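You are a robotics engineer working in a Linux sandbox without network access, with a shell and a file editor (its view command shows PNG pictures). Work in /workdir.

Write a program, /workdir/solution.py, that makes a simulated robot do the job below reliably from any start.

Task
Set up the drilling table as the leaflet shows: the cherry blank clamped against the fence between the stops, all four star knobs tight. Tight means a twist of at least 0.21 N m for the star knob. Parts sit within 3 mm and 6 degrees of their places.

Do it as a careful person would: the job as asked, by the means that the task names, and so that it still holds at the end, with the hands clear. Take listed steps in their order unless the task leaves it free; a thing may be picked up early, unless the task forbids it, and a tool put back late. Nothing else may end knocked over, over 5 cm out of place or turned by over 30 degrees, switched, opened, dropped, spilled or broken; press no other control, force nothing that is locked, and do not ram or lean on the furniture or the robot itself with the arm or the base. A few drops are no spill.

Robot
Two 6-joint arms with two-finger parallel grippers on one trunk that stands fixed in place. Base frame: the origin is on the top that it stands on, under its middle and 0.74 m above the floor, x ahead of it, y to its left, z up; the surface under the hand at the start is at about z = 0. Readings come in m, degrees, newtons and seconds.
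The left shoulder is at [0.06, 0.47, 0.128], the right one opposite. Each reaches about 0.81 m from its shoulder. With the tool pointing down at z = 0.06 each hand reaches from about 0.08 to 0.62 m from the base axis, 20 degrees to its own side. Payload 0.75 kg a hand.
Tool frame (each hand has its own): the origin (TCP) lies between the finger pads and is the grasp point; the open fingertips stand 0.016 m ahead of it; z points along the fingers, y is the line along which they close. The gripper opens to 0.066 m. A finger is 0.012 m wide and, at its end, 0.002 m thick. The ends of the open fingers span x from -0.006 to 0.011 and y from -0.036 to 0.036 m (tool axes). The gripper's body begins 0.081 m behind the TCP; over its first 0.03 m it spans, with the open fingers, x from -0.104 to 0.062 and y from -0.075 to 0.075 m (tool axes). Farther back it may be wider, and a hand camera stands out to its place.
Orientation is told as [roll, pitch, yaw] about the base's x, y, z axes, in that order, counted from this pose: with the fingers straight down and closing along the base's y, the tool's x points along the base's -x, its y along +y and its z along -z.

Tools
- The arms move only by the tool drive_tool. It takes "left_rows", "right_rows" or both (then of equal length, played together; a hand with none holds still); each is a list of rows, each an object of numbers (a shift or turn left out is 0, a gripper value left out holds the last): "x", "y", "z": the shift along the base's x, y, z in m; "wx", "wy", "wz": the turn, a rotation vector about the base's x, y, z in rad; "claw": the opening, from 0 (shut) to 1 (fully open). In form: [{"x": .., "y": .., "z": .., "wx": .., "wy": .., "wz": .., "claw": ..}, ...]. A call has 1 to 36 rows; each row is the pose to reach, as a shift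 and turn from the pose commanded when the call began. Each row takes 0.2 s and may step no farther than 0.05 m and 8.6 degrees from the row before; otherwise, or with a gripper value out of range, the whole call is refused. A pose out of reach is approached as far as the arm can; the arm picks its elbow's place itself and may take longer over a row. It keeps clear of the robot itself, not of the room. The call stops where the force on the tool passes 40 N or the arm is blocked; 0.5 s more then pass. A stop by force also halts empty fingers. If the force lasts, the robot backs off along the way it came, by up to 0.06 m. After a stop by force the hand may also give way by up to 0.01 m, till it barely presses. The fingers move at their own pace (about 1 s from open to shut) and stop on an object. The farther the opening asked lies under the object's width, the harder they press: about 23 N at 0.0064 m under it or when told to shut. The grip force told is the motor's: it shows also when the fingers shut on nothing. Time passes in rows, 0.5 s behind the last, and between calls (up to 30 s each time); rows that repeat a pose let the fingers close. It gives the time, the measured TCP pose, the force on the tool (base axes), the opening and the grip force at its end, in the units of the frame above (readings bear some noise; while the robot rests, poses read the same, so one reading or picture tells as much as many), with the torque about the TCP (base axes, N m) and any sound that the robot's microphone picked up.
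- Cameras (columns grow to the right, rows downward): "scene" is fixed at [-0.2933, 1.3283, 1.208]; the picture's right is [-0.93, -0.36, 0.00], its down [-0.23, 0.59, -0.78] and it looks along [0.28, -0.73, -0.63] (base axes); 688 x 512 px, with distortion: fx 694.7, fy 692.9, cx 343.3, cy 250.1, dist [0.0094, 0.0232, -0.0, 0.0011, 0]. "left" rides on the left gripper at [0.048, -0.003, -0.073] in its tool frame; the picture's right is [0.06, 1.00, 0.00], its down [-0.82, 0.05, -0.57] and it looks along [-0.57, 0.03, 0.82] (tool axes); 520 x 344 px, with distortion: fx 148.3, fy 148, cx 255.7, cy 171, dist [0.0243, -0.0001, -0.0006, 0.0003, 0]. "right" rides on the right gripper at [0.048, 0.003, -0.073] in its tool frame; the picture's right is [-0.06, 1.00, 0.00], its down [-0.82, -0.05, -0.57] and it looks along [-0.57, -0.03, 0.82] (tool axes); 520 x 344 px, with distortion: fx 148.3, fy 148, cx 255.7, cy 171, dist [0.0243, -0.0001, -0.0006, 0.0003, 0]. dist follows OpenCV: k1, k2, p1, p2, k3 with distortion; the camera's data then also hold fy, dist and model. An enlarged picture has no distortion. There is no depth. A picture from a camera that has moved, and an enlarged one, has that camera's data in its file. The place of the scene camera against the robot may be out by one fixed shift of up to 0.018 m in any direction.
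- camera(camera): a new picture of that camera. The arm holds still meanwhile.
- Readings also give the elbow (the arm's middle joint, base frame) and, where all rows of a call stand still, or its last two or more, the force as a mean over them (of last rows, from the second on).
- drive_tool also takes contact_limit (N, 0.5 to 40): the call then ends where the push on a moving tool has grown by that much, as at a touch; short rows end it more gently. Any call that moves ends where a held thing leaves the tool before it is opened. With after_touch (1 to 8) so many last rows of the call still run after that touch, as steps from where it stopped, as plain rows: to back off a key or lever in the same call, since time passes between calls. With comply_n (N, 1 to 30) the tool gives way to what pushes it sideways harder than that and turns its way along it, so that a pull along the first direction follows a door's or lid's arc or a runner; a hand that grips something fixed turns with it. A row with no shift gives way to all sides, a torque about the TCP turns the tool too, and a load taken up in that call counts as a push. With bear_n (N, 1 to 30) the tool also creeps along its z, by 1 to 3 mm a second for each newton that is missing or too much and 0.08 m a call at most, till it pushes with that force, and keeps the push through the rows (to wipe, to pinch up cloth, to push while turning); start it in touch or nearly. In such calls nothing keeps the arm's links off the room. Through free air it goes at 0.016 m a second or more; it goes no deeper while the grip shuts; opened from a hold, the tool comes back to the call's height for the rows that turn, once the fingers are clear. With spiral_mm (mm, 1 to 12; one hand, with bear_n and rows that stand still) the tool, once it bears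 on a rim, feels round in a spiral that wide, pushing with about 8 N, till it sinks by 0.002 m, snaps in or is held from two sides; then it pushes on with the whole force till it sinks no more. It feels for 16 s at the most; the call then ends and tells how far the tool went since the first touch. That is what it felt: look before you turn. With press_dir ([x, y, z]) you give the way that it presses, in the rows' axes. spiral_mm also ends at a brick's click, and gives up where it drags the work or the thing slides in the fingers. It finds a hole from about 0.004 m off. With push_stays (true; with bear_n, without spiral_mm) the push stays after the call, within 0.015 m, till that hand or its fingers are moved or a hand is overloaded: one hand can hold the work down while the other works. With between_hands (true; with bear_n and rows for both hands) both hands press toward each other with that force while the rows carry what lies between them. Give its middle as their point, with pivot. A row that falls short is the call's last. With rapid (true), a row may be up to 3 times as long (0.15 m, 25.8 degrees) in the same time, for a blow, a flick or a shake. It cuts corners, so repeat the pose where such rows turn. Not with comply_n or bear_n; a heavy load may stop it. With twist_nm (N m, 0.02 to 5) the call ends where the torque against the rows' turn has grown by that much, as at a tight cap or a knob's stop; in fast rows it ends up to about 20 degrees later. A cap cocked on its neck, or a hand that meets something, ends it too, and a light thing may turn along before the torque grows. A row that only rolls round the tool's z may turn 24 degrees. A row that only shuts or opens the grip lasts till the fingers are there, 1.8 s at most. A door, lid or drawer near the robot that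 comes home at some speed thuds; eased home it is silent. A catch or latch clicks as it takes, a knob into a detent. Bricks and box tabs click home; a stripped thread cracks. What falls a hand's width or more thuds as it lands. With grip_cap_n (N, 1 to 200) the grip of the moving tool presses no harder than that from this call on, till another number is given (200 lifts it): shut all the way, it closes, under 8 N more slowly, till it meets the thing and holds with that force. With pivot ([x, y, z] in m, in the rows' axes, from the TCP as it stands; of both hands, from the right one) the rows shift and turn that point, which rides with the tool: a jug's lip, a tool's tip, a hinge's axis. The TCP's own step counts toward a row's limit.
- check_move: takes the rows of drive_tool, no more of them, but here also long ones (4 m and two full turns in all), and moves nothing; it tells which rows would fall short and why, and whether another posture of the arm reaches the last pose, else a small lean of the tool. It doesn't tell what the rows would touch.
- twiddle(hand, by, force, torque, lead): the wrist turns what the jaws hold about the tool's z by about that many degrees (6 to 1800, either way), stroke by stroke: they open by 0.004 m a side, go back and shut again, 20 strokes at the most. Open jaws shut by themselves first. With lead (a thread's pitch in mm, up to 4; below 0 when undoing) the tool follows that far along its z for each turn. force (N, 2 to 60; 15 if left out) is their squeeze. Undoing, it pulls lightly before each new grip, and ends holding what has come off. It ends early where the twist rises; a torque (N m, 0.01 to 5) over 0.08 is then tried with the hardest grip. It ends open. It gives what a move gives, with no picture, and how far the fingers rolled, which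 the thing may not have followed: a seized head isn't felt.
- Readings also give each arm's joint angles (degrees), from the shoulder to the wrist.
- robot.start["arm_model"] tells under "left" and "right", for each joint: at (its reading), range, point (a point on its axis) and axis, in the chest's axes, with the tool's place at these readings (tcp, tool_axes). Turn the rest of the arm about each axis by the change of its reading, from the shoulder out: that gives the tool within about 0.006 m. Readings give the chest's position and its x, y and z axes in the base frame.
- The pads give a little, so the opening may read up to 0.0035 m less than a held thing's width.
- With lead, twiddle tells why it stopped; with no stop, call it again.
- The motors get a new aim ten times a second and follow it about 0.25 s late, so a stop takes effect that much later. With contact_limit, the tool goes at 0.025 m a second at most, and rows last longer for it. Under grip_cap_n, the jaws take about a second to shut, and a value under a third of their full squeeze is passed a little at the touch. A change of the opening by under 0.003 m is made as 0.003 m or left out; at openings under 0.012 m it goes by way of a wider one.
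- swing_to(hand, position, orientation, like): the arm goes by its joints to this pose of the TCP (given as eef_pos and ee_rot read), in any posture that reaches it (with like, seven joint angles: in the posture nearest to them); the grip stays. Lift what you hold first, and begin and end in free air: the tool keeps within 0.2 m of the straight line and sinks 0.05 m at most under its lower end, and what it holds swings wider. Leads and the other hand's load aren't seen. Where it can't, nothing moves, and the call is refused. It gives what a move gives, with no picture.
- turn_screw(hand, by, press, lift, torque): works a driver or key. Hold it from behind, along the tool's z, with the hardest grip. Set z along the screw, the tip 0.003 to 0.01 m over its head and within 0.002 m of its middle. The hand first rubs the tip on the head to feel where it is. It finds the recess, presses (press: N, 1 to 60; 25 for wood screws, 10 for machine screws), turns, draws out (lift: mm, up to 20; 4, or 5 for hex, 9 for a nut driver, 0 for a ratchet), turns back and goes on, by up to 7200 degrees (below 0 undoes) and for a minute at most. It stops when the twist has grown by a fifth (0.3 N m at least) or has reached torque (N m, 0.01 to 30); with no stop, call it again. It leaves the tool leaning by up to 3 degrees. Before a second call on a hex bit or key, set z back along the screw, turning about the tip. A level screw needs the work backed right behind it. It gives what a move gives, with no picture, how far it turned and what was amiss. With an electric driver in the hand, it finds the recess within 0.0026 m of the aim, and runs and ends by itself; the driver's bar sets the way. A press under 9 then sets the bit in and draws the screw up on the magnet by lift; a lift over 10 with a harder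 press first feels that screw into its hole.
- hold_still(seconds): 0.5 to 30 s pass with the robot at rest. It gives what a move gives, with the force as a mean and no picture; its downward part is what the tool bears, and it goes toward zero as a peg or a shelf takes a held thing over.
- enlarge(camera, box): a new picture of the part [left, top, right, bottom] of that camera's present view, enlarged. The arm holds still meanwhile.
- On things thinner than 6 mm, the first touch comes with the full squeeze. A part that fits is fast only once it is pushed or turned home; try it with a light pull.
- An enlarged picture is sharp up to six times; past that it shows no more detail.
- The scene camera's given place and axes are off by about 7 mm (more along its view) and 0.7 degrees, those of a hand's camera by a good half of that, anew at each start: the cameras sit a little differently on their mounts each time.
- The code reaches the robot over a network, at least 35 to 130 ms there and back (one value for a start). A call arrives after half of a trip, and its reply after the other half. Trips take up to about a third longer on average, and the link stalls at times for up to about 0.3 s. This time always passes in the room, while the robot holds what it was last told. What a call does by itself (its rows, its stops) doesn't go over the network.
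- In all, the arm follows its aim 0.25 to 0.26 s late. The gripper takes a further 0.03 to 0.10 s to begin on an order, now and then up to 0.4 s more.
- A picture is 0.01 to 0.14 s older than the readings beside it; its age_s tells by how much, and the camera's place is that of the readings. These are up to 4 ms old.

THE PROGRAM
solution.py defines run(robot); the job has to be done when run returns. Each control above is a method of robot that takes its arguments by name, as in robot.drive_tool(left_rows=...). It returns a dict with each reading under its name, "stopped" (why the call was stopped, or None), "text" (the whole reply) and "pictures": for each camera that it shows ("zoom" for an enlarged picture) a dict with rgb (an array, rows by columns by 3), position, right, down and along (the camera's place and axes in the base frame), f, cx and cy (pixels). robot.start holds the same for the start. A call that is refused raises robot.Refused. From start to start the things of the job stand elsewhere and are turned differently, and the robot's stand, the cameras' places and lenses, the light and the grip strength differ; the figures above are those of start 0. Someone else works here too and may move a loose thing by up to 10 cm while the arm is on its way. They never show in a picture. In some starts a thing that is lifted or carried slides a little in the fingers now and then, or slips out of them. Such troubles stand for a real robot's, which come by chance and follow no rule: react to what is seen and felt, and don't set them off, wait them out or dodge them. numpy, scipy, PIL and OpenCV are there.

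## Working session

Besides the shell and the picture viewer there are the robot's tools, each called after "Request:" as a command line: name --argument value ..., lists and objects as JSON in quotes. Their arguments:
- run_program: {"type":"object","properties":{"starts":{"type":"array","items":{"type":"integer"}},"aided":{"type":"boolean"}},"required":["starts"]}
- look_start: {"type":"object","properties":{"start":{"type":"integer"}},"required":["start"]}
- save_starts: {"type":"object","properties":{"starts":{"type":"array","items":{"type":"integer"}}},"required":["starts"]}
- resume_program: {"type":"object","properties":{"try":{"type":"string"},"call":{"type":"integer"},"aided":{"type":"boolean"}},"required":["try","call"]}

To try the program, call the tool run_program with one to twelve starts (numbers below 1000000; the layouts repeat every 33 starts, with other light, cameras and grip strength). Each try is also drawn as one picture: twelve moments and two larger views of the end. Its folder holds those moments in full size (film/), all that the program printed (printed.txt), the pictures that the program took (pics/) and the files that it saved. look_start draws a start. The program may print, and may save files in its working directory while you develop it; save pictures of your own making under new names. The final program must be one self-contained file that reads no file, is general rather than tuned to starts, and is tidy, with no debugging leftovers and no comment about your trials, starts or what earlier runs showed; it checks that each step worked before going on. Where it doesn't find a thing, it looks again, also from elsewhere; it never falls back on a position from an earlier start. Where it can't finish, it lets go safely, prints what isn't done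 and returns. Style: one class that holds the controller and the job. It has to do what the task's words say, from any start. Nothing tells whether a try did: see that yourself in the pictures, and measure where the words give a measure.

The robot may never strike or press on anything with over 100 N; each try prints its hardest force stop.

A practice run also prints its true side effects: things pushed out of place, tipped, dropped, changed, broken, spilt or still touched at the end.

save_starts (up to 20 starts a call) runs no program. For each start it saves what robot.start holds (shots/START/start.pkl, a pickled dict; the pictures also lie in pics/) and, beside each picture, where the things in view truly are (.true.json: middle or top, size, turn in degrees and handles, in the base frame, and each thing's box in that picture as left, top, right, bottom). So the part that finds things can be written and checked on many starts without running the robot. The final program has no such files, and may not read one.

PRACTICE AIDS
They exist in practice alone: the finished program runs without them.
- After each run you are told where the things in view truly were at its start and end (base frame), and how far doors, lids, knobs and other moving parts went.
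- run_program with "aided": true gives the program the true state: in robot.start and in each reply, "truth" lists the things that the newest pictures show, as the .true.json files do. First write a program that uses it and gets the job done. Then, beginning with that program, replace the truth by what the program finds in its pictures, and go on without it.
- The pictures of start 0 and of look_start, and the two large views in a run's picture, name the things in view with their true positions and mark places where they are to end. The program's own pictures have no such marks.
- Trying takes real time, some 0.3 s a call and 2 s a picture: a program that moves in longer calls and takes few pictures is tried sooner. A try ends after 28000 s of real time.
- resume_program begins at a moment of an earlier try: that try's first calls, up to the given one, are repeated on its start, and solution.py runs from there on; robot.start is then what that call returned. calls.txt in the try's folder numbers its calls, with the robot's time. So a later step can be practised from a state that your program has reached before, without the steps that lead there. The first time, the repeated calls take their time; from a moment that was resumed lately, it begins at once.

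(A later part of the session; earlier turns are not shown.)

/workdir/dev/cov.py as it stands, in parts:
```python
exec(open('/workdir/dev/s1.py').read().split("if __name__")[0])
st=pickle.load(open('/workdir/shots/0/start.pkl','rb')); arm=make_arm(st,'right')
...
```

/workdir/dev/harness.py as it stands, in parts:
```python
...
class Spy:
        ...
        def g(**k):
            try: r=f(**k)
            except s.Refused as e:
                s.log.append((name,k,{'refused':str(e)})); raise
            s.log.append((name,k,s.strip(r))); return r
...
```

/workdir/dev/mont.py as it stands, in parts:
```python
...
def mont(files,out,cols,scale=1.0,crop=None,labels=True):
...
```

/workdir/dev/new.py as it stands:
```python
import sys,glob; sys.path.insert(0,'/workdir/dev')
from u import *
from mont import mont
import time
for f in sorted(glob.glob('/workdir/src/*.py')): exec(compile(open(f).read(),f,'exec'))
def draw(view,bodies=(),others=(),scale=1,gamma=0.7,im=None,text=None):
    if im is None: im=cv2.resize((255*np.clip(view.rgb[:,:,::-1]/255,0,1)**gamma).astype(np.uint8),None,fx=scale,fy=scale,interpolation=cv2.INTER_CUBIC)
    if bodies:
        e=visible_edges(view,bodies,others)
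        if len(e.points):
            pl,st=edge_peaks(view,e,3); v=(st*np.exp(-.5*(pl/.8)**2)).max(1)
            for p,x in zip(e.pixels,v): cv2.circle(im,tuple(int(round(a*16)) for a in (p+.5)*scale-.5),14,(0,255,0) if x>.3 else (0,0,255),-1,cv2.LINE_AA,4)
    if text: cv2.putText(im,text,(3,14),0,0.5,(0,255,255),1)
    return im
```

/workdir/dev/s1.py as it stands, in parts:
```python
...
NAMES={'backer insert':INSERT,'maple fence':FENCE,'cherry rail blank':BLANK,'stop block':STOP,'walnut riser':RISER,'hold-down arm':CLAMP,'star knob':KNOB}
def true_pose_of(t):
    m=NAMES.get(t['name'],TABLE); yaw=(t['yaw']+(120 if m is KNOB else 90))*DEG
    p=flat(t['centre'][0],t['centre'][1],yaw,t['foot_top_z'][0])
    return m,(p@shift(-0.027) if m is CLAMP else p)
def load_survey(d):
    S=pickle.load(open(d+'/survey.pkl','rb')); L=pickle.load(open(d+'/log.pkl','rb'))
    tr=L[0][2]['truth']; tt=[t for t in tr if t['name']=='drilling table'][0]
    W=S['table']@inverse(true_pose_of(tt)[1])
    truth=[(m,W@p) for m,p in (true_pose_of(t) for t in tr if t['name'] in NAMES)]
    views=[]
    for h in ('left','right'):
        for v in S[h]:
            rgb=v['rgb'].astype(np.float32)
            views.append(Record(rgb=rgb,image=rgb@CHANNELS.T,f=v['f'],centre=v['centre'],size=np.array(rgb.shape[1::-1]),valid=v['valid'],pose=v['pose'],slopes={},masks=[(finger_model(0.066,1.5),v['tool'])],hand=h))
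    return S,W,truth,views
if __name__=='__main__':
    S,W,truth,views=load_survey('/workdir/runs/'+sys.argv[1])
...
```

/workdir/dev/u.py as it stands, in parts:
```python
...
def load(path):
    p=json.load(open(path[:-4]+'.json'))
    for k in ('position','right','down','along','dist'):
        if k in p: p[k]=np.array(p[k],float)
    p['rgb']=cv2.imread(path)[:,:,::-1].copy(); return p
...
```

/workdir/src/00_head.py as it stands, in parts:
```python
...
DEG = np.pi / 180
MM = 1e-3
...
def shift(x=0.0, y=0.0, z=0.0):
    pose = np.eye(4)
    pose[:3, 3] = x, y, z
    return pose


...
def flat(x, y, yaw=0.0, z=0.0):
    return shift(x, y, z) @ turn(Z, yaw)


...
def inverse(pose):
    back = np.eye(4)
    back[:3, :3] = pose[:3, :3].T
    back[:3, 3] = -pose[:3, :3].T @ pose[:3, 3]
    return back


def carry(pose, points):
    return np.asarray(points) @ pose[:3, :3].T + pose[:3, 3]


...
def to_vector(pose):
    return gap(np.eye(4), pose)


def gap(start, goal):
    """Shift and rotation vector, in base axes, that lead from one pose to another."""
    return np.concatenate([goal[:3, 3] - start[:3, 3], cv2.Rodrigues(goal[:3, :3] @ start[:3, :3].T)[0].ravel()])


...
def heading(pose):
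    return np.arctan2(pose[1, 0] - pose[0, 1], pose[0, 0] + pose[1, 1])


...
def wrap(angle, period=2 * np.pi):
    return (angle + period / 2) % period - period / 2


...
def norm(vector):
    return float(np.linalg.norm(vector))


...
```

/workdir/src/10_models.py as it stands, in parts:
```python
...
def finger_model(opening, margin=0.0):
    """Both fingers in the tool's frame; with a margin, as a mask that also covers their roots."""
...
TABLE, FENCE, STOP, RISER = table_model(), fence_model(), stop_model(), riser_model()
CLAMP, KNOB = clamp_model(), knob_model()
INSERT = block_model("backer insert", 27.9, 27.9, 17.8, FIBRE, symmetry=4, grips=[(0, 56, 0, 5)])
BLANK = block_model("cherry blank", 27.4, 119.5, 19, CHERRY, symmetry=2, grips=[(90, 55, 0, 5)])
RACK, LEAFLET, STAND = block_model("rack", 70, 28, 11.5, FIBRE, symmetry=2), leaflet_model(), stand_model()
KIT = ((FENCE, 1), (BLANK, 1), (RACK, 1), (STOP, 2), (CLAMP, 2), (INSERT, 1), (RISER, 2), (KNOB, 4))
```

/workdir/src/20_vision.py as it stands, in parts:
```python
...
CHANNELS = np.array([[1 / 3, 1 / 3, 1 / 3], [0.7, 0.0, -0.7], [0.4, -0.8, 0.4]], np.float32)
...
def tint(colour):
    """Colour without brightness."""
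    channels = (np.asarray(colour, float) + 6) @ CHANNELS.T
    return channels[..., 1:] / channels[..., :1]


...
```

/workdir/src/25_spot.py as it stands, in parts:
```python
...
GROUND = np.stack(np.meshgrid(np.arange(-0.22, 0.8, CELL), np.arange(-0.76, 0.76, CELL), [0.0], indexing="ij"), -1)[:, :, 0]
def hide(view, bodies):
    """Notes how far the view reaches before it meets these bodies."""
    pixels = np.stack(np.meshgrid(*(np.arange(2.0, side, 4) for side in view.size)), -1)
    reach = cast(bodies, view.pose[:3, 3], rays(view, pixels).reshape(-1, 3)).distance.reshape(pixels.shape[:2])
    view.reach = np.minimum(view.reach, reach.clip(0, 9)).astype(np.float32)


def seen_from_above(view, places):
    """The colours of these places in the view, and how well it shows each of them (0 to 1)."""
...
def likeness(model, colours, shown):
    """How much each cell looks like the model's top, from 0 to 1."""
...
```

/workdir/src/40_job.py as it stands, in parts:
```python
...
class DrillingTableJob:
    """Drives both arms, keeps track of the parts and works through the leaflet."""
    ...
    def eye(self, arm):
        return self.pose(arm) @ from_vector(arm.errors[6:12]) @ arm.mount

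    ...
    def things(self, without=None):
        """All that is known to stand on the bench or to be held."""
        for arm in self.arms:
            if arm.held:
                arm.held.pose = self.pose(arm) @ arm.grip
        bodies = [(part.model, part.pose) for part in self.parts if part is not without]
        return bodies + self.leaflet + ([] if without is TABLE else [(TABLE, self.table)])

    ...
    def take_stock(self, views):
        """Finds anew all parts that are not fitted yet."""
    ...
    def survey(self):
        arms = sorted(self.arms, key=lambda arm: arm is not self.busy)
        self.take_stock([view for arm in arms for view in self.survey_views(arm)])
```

Request:
run_program --starts '[3,7,17,22,31,5]' --aided true

```text
start 3: the program ran to its end; ended at 154 s after 77 calls; force stops 0; side effects: none; picture: runs/013_start3/film.png
truly, at the start (base frame, m): drilling table middle [0.395, 0.06, 0.044], turned -90.0 degrees; backer insert middle [0.418, 0.485, 0.009], turned -37.0 degrees; maple fence middle [0.212, 0.09, 0.029], turned -87.0 degrees; cherry rail blank middle [0.4, 0.333, 0.01], turned -172.0 degrees; stop block middle [0.212, 0.376, 0.029], turned -165.0 degrees; walnut riser middle [0.481, -0.188, 0.015], turned 174.0 degrees; hold-down arm middle [0.14, -0.159, 0.008], turned 9.0 degrees; stop block middle [0.308, 0.46, 0.029], turned 109.0 degrees; walnut riser middle [0.364, -0.205, 0.017], turned -8.0 degrees; hold-down arm middle [0.386, -0.409, 0.008], turned 11.0 degrees; star knob middle [0.119, -0.253, 0.011], turned 175.0 degrees; star knob middle [0.244, -0.367, 0.011], turned -86.0 degrees; star knob middle [0.389, -0.31, 0.011], turned -42.0 degrees; star knob middle [0.311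, -0.282, 0.011], turned -5.0 degrees; drilling table leaflet middle [0.648, 0.001, 0.133], turned -86.0 degrees
truly, at the end (base frame, m): drilling table middle [0.395, 0.06, 0.044], turned -90.0 degrees; backer insert middle [0.418, 0.485, 0.009], turned -37.0 degrees; maple fence middle [0.212, 0.09, 0.029], turned -87.0 degrees; cherry rail blank middle [0.4, 0.333, 0.01], turned -172.0 degrees; stop block middle [0.212, 0.376, 0.029], turned -165.0 degrees; hold-down arm middle [0.14, -0.159, 0.008], turned 9.0 degrees; stop block middle [0.308, 0.46, 0.029], turned 109.0 degrees; walnut riser middle [0.364, -0.205, 0.017], turned -8.0 degrees; hold-down arm middle [0.386, -0.409, 0.008], turned 11.0 degrees; star knob middle [0.119, -0.253, 0.011], turned 175.0 degrees; star knob middle [0.244, -0.367, 0.011], turned -86.0 degrees; star knob middle [0.389, -0.31, 0.011], turned -42.0 degrees; star knob middle [0.311, -0.282, 0.011], turned -5.0 degrees
18 1 14
cpu 19 calls 78

start 7: the program ran to its end; ended at 154 s after 77 calls; force stops 0; side effects: none; picture: runs/013_start7/film.png
truly, at the start (base frame, m): drilling table middle [0.345, -0.04, 0.044], turned -90.0 degrees; backer insert middle [0.443, 0.309, 0.009], turned -105.0 degrees; maple fence middle [0.188, -0.012, 0.029], turned -94.0 degrees; cherry rail blank middle [0.255, 0.227, 0.01], turned 13.0 degrees; stop block middle [0.104, 0.028, 0.029], turned 39.0 degrees; walnut riser middle [0.047, -0.09, 0.015], turned 20.0 degrees; hold-down arm middle [0.358, -0.279, 0.008], turned -86.0 degrees; stop block middle [0.273, 0.409, 0.029], turned 64.0 degrees; walnut riser middle [0.453, -0.474, 0.015], turned 101.0 degrees; hold-down arm middle [0.372, -0.38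, 0.008], turned -142.0 degrees; star knob middle [0.057, -0.319, 0.011], turned -126.0 degrees; star knob middle [0.178, -0.409, 0.011], turned -41.0 degrees; star knob middle [0.288, -0.377, 0.011], turned -35.0 degrees; star knob middle [0.171, -0.331, 0.011], turned -17.0 degrees; drilling table leaflet middle [0.615, -0.049, 0.133], turned -95.0 degrees
truly, at the end (base frame, m): drilling table middle [0.345, -0.04, 0.044], turned -90.0 degrees; backer insert middle [0.443, 0.309, 0.009], turned -105.0 degrees; maple fence middle [0.188, -0.012, 0.029], turned -94.0 degrees; cherry rail blank middle [0.255, 0.227, 0.01], turned 13.0 degrees; stop block middle [0.104, 0.028, 0.029], turned 39.0 degrees; walnut riser middle [0.047, -0.09, 0.015], turned 20.0 degrees; hold-down arm middle [0.358, -0.279, 0.008], turned -86.0 degrees; stop block middle [0.273, 0.409, 0.029], turned 64.0 degrees; walnut riser middle [0.453, -0.474, 0.015], turned 101.0 degrees; hold-down arm middle [0.372, -0.38, 0.008], turned -142.0 degrees; star knob middle [0.057, -0.319, 0.011], turned -126.0 degrees; star knob middle [0.178, -0.409, 0.011], turned -41.0 degrees; star knob middle [0.288, -0.377, 0.011], turned -35.0 degrees; star knob middle [0.171, -0.331, 0.011], turned -17.0 degrees
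18 1 13
cpu 18 calls 78

start 17: the program ran to its end; ended at 148 s after 77 calls; force stops 0; side effects: none; picture: runs/013_start17/film.png
truly, at the start (base frame, m): drilling table middle [0.395, 0.06, 0.044], turned -90.0 degrees; backer insert middle [0.23, 0.519, 0.009], turned -35.0 degrees; maple fence middle [0.195, 0.06, 0.029], turned -88.0 degrees; cherry rail blank middle [0.281, 0.324, 0.01], turned 15.0 degrees; stop block middle [0.502, 0.335, 0.029], turned 133.0 degrees; walnut riser middle [0.421, -0.181, 0.015], turned -109.0 degrees; hold-down arm middle [0.108, -0.188, 0.008], turned -100.0 degrees; stop block middle [0.354, 0.514, 0.029], turned -164.0 degrees; walnut riser middle [0.32, -0.18, 0.022], turned -90.0 degrees; hold-down arm middle [0.41, -0.309, 0.008], turned 89.0 degrees; star knob middle [0.191, -0.3, 0.011], turned -84.0 degrees; star knob middle [0.12, -0.355, 0.011], turned 65.0 degrees; star knob middle [0.254, -0.227, 0.011], turned -67.0 degrees; star knob middle [0.229, -0.355, 0.011], turned -11.0 degrees; drilling table leaflet middle [0.69, 0.063, 0.133], turned -82.0 degrees
truly, at the end (base frame, m): drilling table middle [0.395, 0.06, 0.044], turned -90.0 degrees; backer insert middle [0.23, 0.519, 0.009], turned -35.0 degrees; maple fence middle [0.195, 0.06, 0.029], turned -88.0 degrees; cherry rail blank middle [0.281, 0.324, 0.01], turned 15.0 degrees; stop block middle [0.502, 0.335, 0.029], turned 133.0 degrees; walnut riser middle [0.421, -0.181, 0.015], turned -109.0 degrees; hold-down arm middle [0.108, -0.188, 0.008], turned -100.0 degrees; stop block middle [0.354, 0.514, 0.029], turned -164.0 degrees; walnut riser middle [0.32, -0.18, 0.022], turned -90.0 degrees; hold-down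 arm middle [0.41, -0.309, 0.008], turned 89.0 degrees; star knob middle [0.191, -0.3, 0.011], turned -84.0 degrees; star knob middle [0.12, -0.355, 0.011], turned 65.0 degrees; star knob middle [0.254, -0.227, 0.011], turned -67.0 degrees; star knob middle [0.229, -0.355, 0.011], turned -11.0 degrees
18 1 13
cpu 18 calls 78

start 22: the program ran to its end; ended at 152 s after 77 calls; force stops 0; side effects: none; picture: runs/013_start22/film.png
truly, at the start (base frame, m): drilling table middle [0.395, 0.06, 0.044], turned -90.0 degrees; backer insert middle [0.22, 0.378, 0.009], turned 175.0 degrees; maple fence middle [0.227, 0.052, 0.029], turned -87.0 degrees; cherry rail blank middle [0.424, 0.323, 0.01], turned -10.0 degrees; stop block middle [0.075, 0.256, 0.029], turned 86.0 degrees; walnut riser middle [0.537, -0.221, 0.015], turned 61.0 degrees; hold-down arm middle [0.428, -0.325, 0.008], turned 172.0 degrees; stop block middle [0.327, 0.46, 0.029], turned 101.0 degrees; walnut riser middle [0.1, -0.319, 0.015], turned 105.0 degrees; hold-down arm middle [0.14, -0.104, 0.008], turned 168.0 degrees; star knob middle [0.156, -0.247, 0.011], turned -103.0 degrees; star knob middle [0.246, -0.272, 0.011], turned -85.0 degrees; star knob middle [0.311, -0.26, 0.011], turned 104.0 degrees; star knob middle [0.308, -0.355, 0.011], turned -20.0 degrees; drilling table leaflet middle [0.68, 0.129, 0.133], turned -95.0 degrees
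truly, at the end (base frame, m): drilling table middle [0.395, 0.06, 0.044], turned -90.0 degrees; backer insert middle [0.22, 0.378, 0.009], turned 175.0 degrees; maple fence middle [0.227, 0.052, 0.029], turned -87.0 degrees; cherry rail blank middle [0.424, 0.323, 0.01], turned -10.0 degrees; walnut riser middle [0.537, -0.221, 0.015], turned 61.0 degrees; hold-down arm middle [0.428, -0.325, 0.008], turned 172.0 degrees; stop block middle [0.327, 0.46, 0.029], turned 101.0 degrees; walnut riser middle [0.1, -0.319, 0.015], turned 105.0 degrees; hold-down arm middle [0.14, -0.104, 0.008], turned 168.0 degrees; star knob middle [0.156, -0.247, 0.011], turned -103.0 degrees; star knob middle [0.246, -0.272, 0.011], turned -85.0 degrees; star knob middle [0.311, -0.26, 0.011], turned 104.0 degrees; star knob middle [0.308, -0.355, 0.011], turned -20.0 degrees
18 1 14
cpu 18 calls 78

start 31: the program ran to its end; ended at 153 s after 77 calls; force stops 0; side effects: none; picture: runs/013_start31/film.png
truly, at the start (base frame, m): drilling table middle [0.295, 0.06, 0.044], turned -90.0 degrees; backer insert middle [0.372, 0.52, 0.009], turned 143.0 degrees; maple fence middle [0.094, 0.039, 0.029], turned -88.0 degrees; cherry rail blank middle [0.255, 0.348, 0.01], turned 15.0 degrees; stop block middle [-0.039, 0.223, 0.029], turned 66.0 degrees; walnut riser middle [0.405, -0.153, 0.015], turned 118.0 degrees; hold-down arm middle [0.299, -0.258, 0.008], turned -145.0 degrees; stop block middle [0.494, 0.434, 0.029], turned 61.0 degrees; walnut riser middle [0.289, -0.355, 0.015], turned 86.0 degrees; hold-down arm middle [0.431, -0.298, 0.008], turned -122.0 degrees; star knob middle [0.09, -0.221, 0.011], turned -60.0 degrees; star knob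 middle [0.018, -0.197, 0.011], turned 63.0 degrees; star knob middle [0.203, -0.272, 0.011], turned 145.0 degrees; star knob middle [0.194, -0.344, 0.011], turned -60.0 degrees; drilling table leaflet middle [0.561, 0.133, 0.133], turned -79.0 degrees
truly, at the end (base frame, m): drilling table middle [0.295, 0.06, 0.044], turned -90.0 degrees; backer insert middle [0.372, 0.52, 0.009], turned 143.0 degrees; maple fence middle [0.094, 0.039, 0.029], turned -88.0 degrees; cherry rail blank middle [0.255, 0.348, 0.01], turned 15.0 degrees; stop block middle [-0.039, 0.223, 0.029], turned 66.0 degrees; walnut riser middle [0.405, -0.153, 0.015], turned 118.0 degrees; hold-down arm middle [0.299, -0.258, 0.008], turned -145.0 degrees; stop block middle [0.494, 0.434, 0.029], turned 61.0 degrees; walnut riser middle [0.289, -0.355, 0.015], turned 86.0 degrees; hold-down arm middle [0.431, -0.298, 0.008], turned -122.0 degrees; star knob middle [0.09, -0.221, 0.011], turned -60.0 degrees; star knob middle [0.018, -0.197, 0.011], turned 63.0 degrees; star knob middle [0.203, -0.272, 0.011], turned 145.0 degrees; star knob middle [0.194, -0.344, 0.011], turned -60.0 degrees
18 1 11
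cpu 19 calls 78

start 5: the program ran to its end; ended at 150 s after 77 calls; force stops 0; side effects: none; picture: runs/013_start5/film.png
truly, at the start (base frame, m): drilling table middle [0.395, 0.06, 0.044], turned -90.0 degrees; backer insert middle [0.677, 0.281, 0.009], turned -153.0 degrees; maple fence middle [0.191, 0.065, 0.029], turned 102.0 degrees; cherry rail blank middle [0.281, 0.301, 0.01], turned 3.0 degrees; stop block middle [0.371, 0.476, 0.029], turned -125.0 degrees; walnut riser middle [0.321, -0.3, 0.015], turned -151.0 degrees; hold-down arm middle [0.438, -0.176, 0.008], turned -96.0 degrees; stop block middle [0.221, 0.404, 0.029], turned 149.0 degrees; walnut riser middle [0.188, -0.181, 0.015], turned 137.0 degrees; hold-down arm middle [0.423, -0.312, 0.008], turned -55.0 degrees; star knob middle [0.23, -0.256, 0.011], turned -86.0 degrees; star knob middle [0.174, -0.31, 0.011], turned 174.0 degrees; star knob middle [0.372, -0.231, 0.011], turned -61.0 degrees; star knob middle [0.339, -0.379, 0.011], turned -4.0 degrees; drilling table leaflet middle [0.681, -0.025, 0.133], turned -80.0 degrees
truly, at the end (base frame, m): drilling table middle [0.395, 0.06, 0.044], turned -90.0 degrees; backer insert middle [0.677, 0.281, 0.009], turned -153.0 degrees; maple fence middle [0.191, 0.065, 0.029], turned 102.0 degrees; cherry rail blank middle [0.281, 0.301, 0.01], turned 3.0 degrees; walnut riser middle [0.321, -0.3, 0.015], turned -151.0 degrees; hold-down arm middle [0.438, -0.176, 0.008], turned -96.0 degrees; stop block middle [0.221, 0.404, 0.029], turned 149.0 degrees; walnut riser middle [0.188, -0.181, 0.015], turned 137.0 degrees; hold-down arm middle [0.423, -0.312, 0.008], turned -55.0 degrees; star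 knob middle [0.23, -0.256, 0.011], turned -86.0 degrees; star knob middle [0.174, -0.31, 0.011], turned 174.0 degrees; star knob middle [0.372, -0.231, 0.011], turned -61.0 degrees; star knob middle [0.339, -0.379, 0.011], turned -4.0 degrees
18 1 13
cpu 19 calls 78
```

```bash
cd /workdir && cat > dev/s7.py <<'E'
exec(open('/workdir/dev/s1.py').read().split("if __name__")[0])
def load2(d):
    S=pickle.load(open(d+'/survey.pkl','rb')); L=pickle.load(open(d+'/log.pkl','rb'))
    tr=L[0][2]['truth']; tt=[t for t in tr if t['name']=='drilling table'][0]
    W=S['table']@inverse(true_pose_of(tt)[1])
    truth=[(m,W@p) for m,p in (true_pose_of(t) for t in tr if t['name'] in NAMES)]
    t=[t for t in tr if 'leaflet' in t['name']][0]; lf=W@flat(*t['centre'][:2],(t['yaw']+90)*DEG)@shift(-0.0965)
    views=[]
    for v in S['views']:
        rgb=v['rgb'].astype(np.float32)
        views.append(Record(rgb=rgb,image=rgb@CHANNELS.T,f=v['f'],centre=v['centre'],size=np.array(rgb.shape[1::-1]),valid=v['valid'],pose=v['pose'],slopes={},reach=v['reach'],masks=[(finger_model(0.066,1.5),v['tool']),(STAND,np.eye(4))]))
    job=DrillingTableJob.__new__(DrillingTableJob); job.arms=[]; job.parts=[]; job.table=S['table']; job.leaflet=[(LEAFLET,p) for p in S['leaflet']]
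    return job,truth,views,lf,W
def one(d):
    global spot,identify
    job,truth,views,lf,W=load2(d); out=[d[-7:]+' W %s leaflet err %s'%((to_vector(W)[[0,1,5]]/[MM,MM,DEG]).round(1),(gap(lf,job.leaflet[0][1])[[0,1,5]]/[MM,MM,DEG]).round(1))]
    s0,i0=spot,identify; rec=[]
    def near(m,P):
        return min([(norm(carry(P,m.middle)-carry(tp,m.middle))/MM,wrap(heading(P)-heading(tp),2*np.pi/m.symmetry)/DEG,i) for i,(tm,tp) in enumerate(truth) if tm is m],default=(0,0,0))
    def sp(*a): r=s0(*a); rec.extend([a[1].name,round(x,2),round(near(a[1],p)[0])] for x,p in r); return r
    k=[0]
    def idf(v,m,*a):
        f=i0(v,m,*a); rec[k[0]]+=[round(f.share,2),f.count,round(near(m,f.pose)[0],1),round(near(m,f.pose)[1])]; k[0]+=1; return f
    spot,identify=sp,idf
    job.take_stock(views); spot,identify=s0,i0
    for m,n in KIT:
        got=[near(m,p.pose) for p in job.parts if p.model is m]
        if len(got)<n or max(g[0] for g in got)>7 or max(abs(g[1]) for g in got)>6 or '-v' in sys.argv:
            out.append('  %s %s'%(m.name,[r[1:] for r in rec if r[0]==m.name]))
            out+=['     missed %s'%(tp[:2,3].round(3)) for i,(tm,tp) in enumerate(truth) if tm is m and i not in [g[2] for g in got if g[0]<15]]
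    return '\n'.join(out).replace('np.float64','')
if __name__=='__main__':
    from multiprocessing import Pool
    cv2.setNumThreads(1)
    for r in Pool(2).map(one,sorted(glob.glob('/workdir/runs/%s_*'%sys.argv[1]))): print(r)
E
export OMP_NUM_THREADS=1 OPENBLAS_NUM_THREADS=1; python3 dev/s7.py 013
```

```text
start17 W [7.3 2.4 1. ] leaflet err [ 5.5 -0.  -1. ]
  walnut riser [[0.54, 699, 0.45, 36, 690.9, -37], [0.51, 492, 0.46, 33, 488.3, 15], [0.48, 2, 0.83, 51, 0.5, 1], [0.44, 93, 0.51, 37, 92.7, -1], [0.43, 539, 0.54, 45, 541.8, 34]]
     missed [ 0.33  -0.172]
  star knob [[0.7, 6, 0.67, 28, 1.7, -1], [0.59, 4, 0.54, 26, 1.6, -5], [0.48, 5, 0.63, 28, 2.1, 0], [0.48, 248, 0.25, 29, 248.9, 8], [0.46, 939, 0.27, 26, 938.5, 6], [0.46, 760, 0.3, 28, 761.5, 4], [0.44, 913, 0.24, 30, 913.2, 6]]
     missed [ 0.242 -0.349]
start22 W [-3.2 -0.5 -0.6] leaflet err [ 4.2  2.  -1.2]
  star knob [[0.67, 3, 0.56, 24, 2.9, 8], [0.56, 3, 0.69, 29, 1.7, 3], [0.52, 733, 0.28, 28, 737.6, -18], [0.52, 6, 0.83, 35, 1.5, 1], [0.5, 3, 0.6, 27, 1.5, -1], [0.43, 704, 0.34, 27, 710.8, -22], [0.43, 785, 0.22, 30, 772.6, 2]]
_start3 W [-3.5  2.2 -1. ] leaflet err [ 20.1 -36.9   3.4]
start31 W [-3.5 -0.9 -0.9] leaflet err [ 5.1  0.6 -1.1]
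  walnut riser [[0.6, 671, 0.55, 50, 661.7, -65], [0.53, 530, 0.51, 34, 525.0, -13], [0.49, 240, 0.51, 55, 243.3, 4], [0.48, 538, 0.53, 51, 539.2, -13], [0.45, 2, 0.86, 46, 0.7, 0]]
     missed [ 0.28 -0.36]
  star knob [[0.58, 5, 0.77, 29, 2.3, -2], [0.56, 475, 0.16, 29, 480.8, -6], [0.52, 755, 0.37, 22, 755.3, 16], [0.52, 377, 0.26, 20, 380.5, -23], [0.5, 530, 0.24, 27, 527.1, -16], [0.5, 312, 0.28, 29, 313.0, -15], [0.49, 219, 0.21, 21, 215.5, 16]]
     missed [ 0.083 -0.223]
     missed [ 0.011 -0.198]
     missed [ 0.195 -0.276]
_start5 W [ 4.9  3.7 -0.8] leaflet err [ 5.9 -8.6  0. ]
  walnut riser [[0.53, 667, 0.43, 35, 666.7, -20], [0.51, 473, 0.41, 28, 470.6, -44], [0.49, 517, 0.5, 43, 516.1, 44], [0.47, 116, 0.49, 32, 110.7, 61], [0.45, 5, 0.74, 53, 5.6, -2]]
     missed [ 0.321 -0.301]
  star knob [[0.59, 4, 0.56, 28, 1.4, 3], [0.47, 8, 0.55, 23, 3.1, 3], [0.47, 3, 0.46, 26, 1.8, 0], [0.45, 695, 0.37, 23, 699.7, -2], [0.44, 276, 0.26, 24, 272.0, 17], [0.41, 245, 0.27, 29, 244.6, 25], [0.4, 129, 0.25, 18, 135.1, -26]]
     missed [ 0.373 -0.233]
_start7 W [-6.8 -0.6 -0.3] leaflet err [ 5.5 -0.2 -0.8]
  walnut riser [[0.54, 454, 0.4, 35, 460.1, 84], [0.54, 238, 0.5, 32, 229.8, -20], [0.51, 5, 0.78, 67, 4.7, -1], [0.51, 259, 0.48, 58, 266.3, -11], [0.49, 314, 0.43, 26, 311.3, -6]]
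     missed [ 0.444 -0.477]
  star knob [[0.76, 3, 0.8, 31, 7.8, 0], [0.73, 729, 0.49, 23, 728.2, 8], [0.65, 3, 0.72, 30, 5.1, -1], [0.61, 6, 0.78, 31, 2.0, 0], [0.51, 601, 0.18, 26, 614.2, -23], [0.49, 1016, 0.17, 22, 1027.8, 18], [0.47, 1003, 0.18, 30, 998.1, -14]]
     missed [ 0.279 -0.379]
```

```bash
cd /workdir && cat > dev/s8.py <<'E'
exec(open('/workdir/dev/s7.py').read().split("def one(")[0])
job,truth,views,lf,W=load2('/workdir/runs/'+sys.argv[1])
for v in views: hide(v,job.things())
ims=[]
for model in (KNOB,RISER):
    like,weight=np.zeros((2,*GROUND.shape[:2]),np.float32); rgb=np.zeros(GROUND.shape)
    for view in views:
        c,sh=seen_from_above(view,GROUND+model.top*MM*Z)
        like+=sh*likeness(model,c,sh>0); weight+=sh; rgb+=sh[...,None]*c
    weight=np.maximum(weight,1e-9)
    ims+=[(rgb/weight[...,None])[::-1,::-1,::-1].clip(0,255).astype(np.uint8),np.dstack([like/weight*255]*3)[::-1,::-1].astype(np.uint8)]
mont(ims,'/workdir/v/m1.png',2,1.5)
E
python3 dev/s8.py 013_start31
```

```text
(no output)
```

View /workdir/v/m1.png

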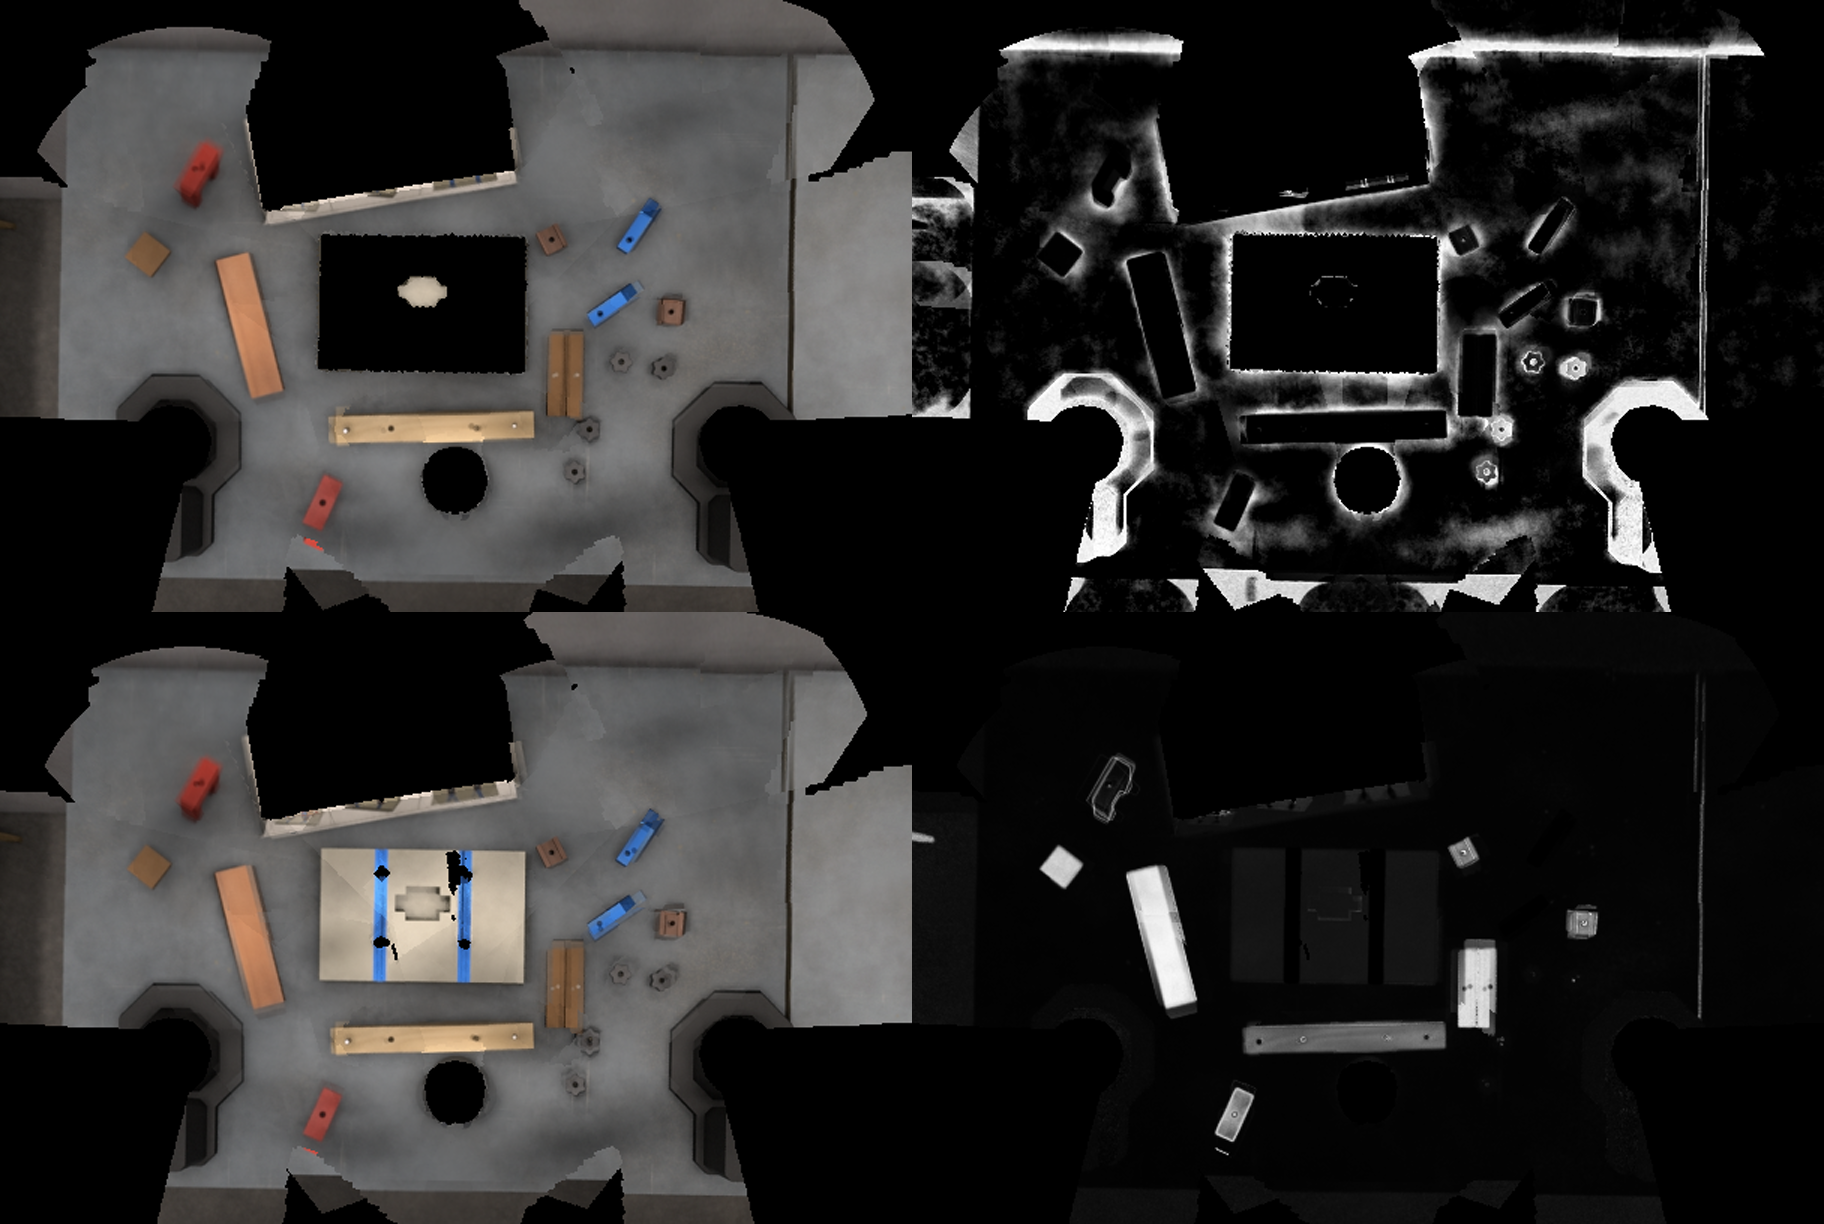

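```bash
cd /workdir && cat > dev/s9.py <<'E'
exec(open('/workdir/dev/s7.py').read().split("def one(")[0])
import collections
D=collections.defaultdict(list)
for d in sorted(glob.glob('/workdir/runs/013_*')):
    job,truth,views,lf,W=load2(d)
    for m,p in truth+[(RACK,job.table@shift(-0.115,-0.24)),(TABLE,job.table)]:
        if m is KNOB: continue
        xs,ys=m.patches[0]; g=np.stack(np.meshgrid(np.linspace(xs[0]+5,xs[1]-5,8),np.linspace(ys[0]+5,ys[1]-5,8),[m.top]),-1)[:,:,0]*MM
        for v in views:
            c,sh=seen_from_above(v,carry(p,g))
            if sh.min()>0.75**12: t=tint(np.median(c.reshape(-1,3),0)); D[m.name,d[-2:]].append((np.hypot(*t),np.degrees(np.arctan2(t[1],t[0])),np.median(c.mean(2))))
for m in (FENCE,BLANK,RACK,INSERT,RISER,STOP,CLAMP,TABLE):
    t=tint(m.colour[:3]); print(m.name,'model %.2f %.0f'%(np.hypot(*t),np.degrees(np.arctan2(t[1],t[0]))))
    print('   '+' | '.join('%.2f-%.2f %.0f..%.0f'%(np.min(a,0)[0],np.max(a,0)[0],np.min(a,0)[1],np.max(a,0)[1]) for k,a in D.items() if k[0]==m.name))
E
python3 dev/s9.py
```

```text
maple fence model 0.34 -5
   
cherry blank model 0.61 5
   0.51-0.51 8..8
rack model 0.48 -1
   0.41-0.44 2..6 | 0.45-0.47 3..4 | 0.45-0.47 2..3 | 0.46-0.46 3..3 | 0.44-0.45 2..3
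backer insert model 0.48 -1
   0.42-0.42 1..1 | 0.44-0.44 3..3 | 0.43-0.44 3..3 | 0.43-0.43 2..2 | 0.42-0.42 2..2
walnut riser model 0.53 12
   0.26-0.35 10..12 | 0.32-0.42 11..13 | 0.32-0.47 11..12 | 0.30-0.36 11..12 | 0.29-0.42 10..12 | 0.30-0.39 11..13
stop block model 1.13 25
   0.69-0.77 25..25 | 0.69-0.79 25..26 | 0.69-0.81 25..26 | 0.67-0.93 26..26 | 0.70-0.76 26..26 | 0.67-0.72 25..26
hold-down arm model 0.93 173
   0.44-0.78 -179..174 | 0.57-0.78 -179..174 | 0.76-0.82 172..175 | 0.73-0.76 174..175 | 0.74-0.75 172..174 | 0.45-0.75 -179..175
drilling table model 0.93 173
   0.70-0.70 172..172 | 0.73-0.73 171..171 | 0.70-0.70 169..169
```

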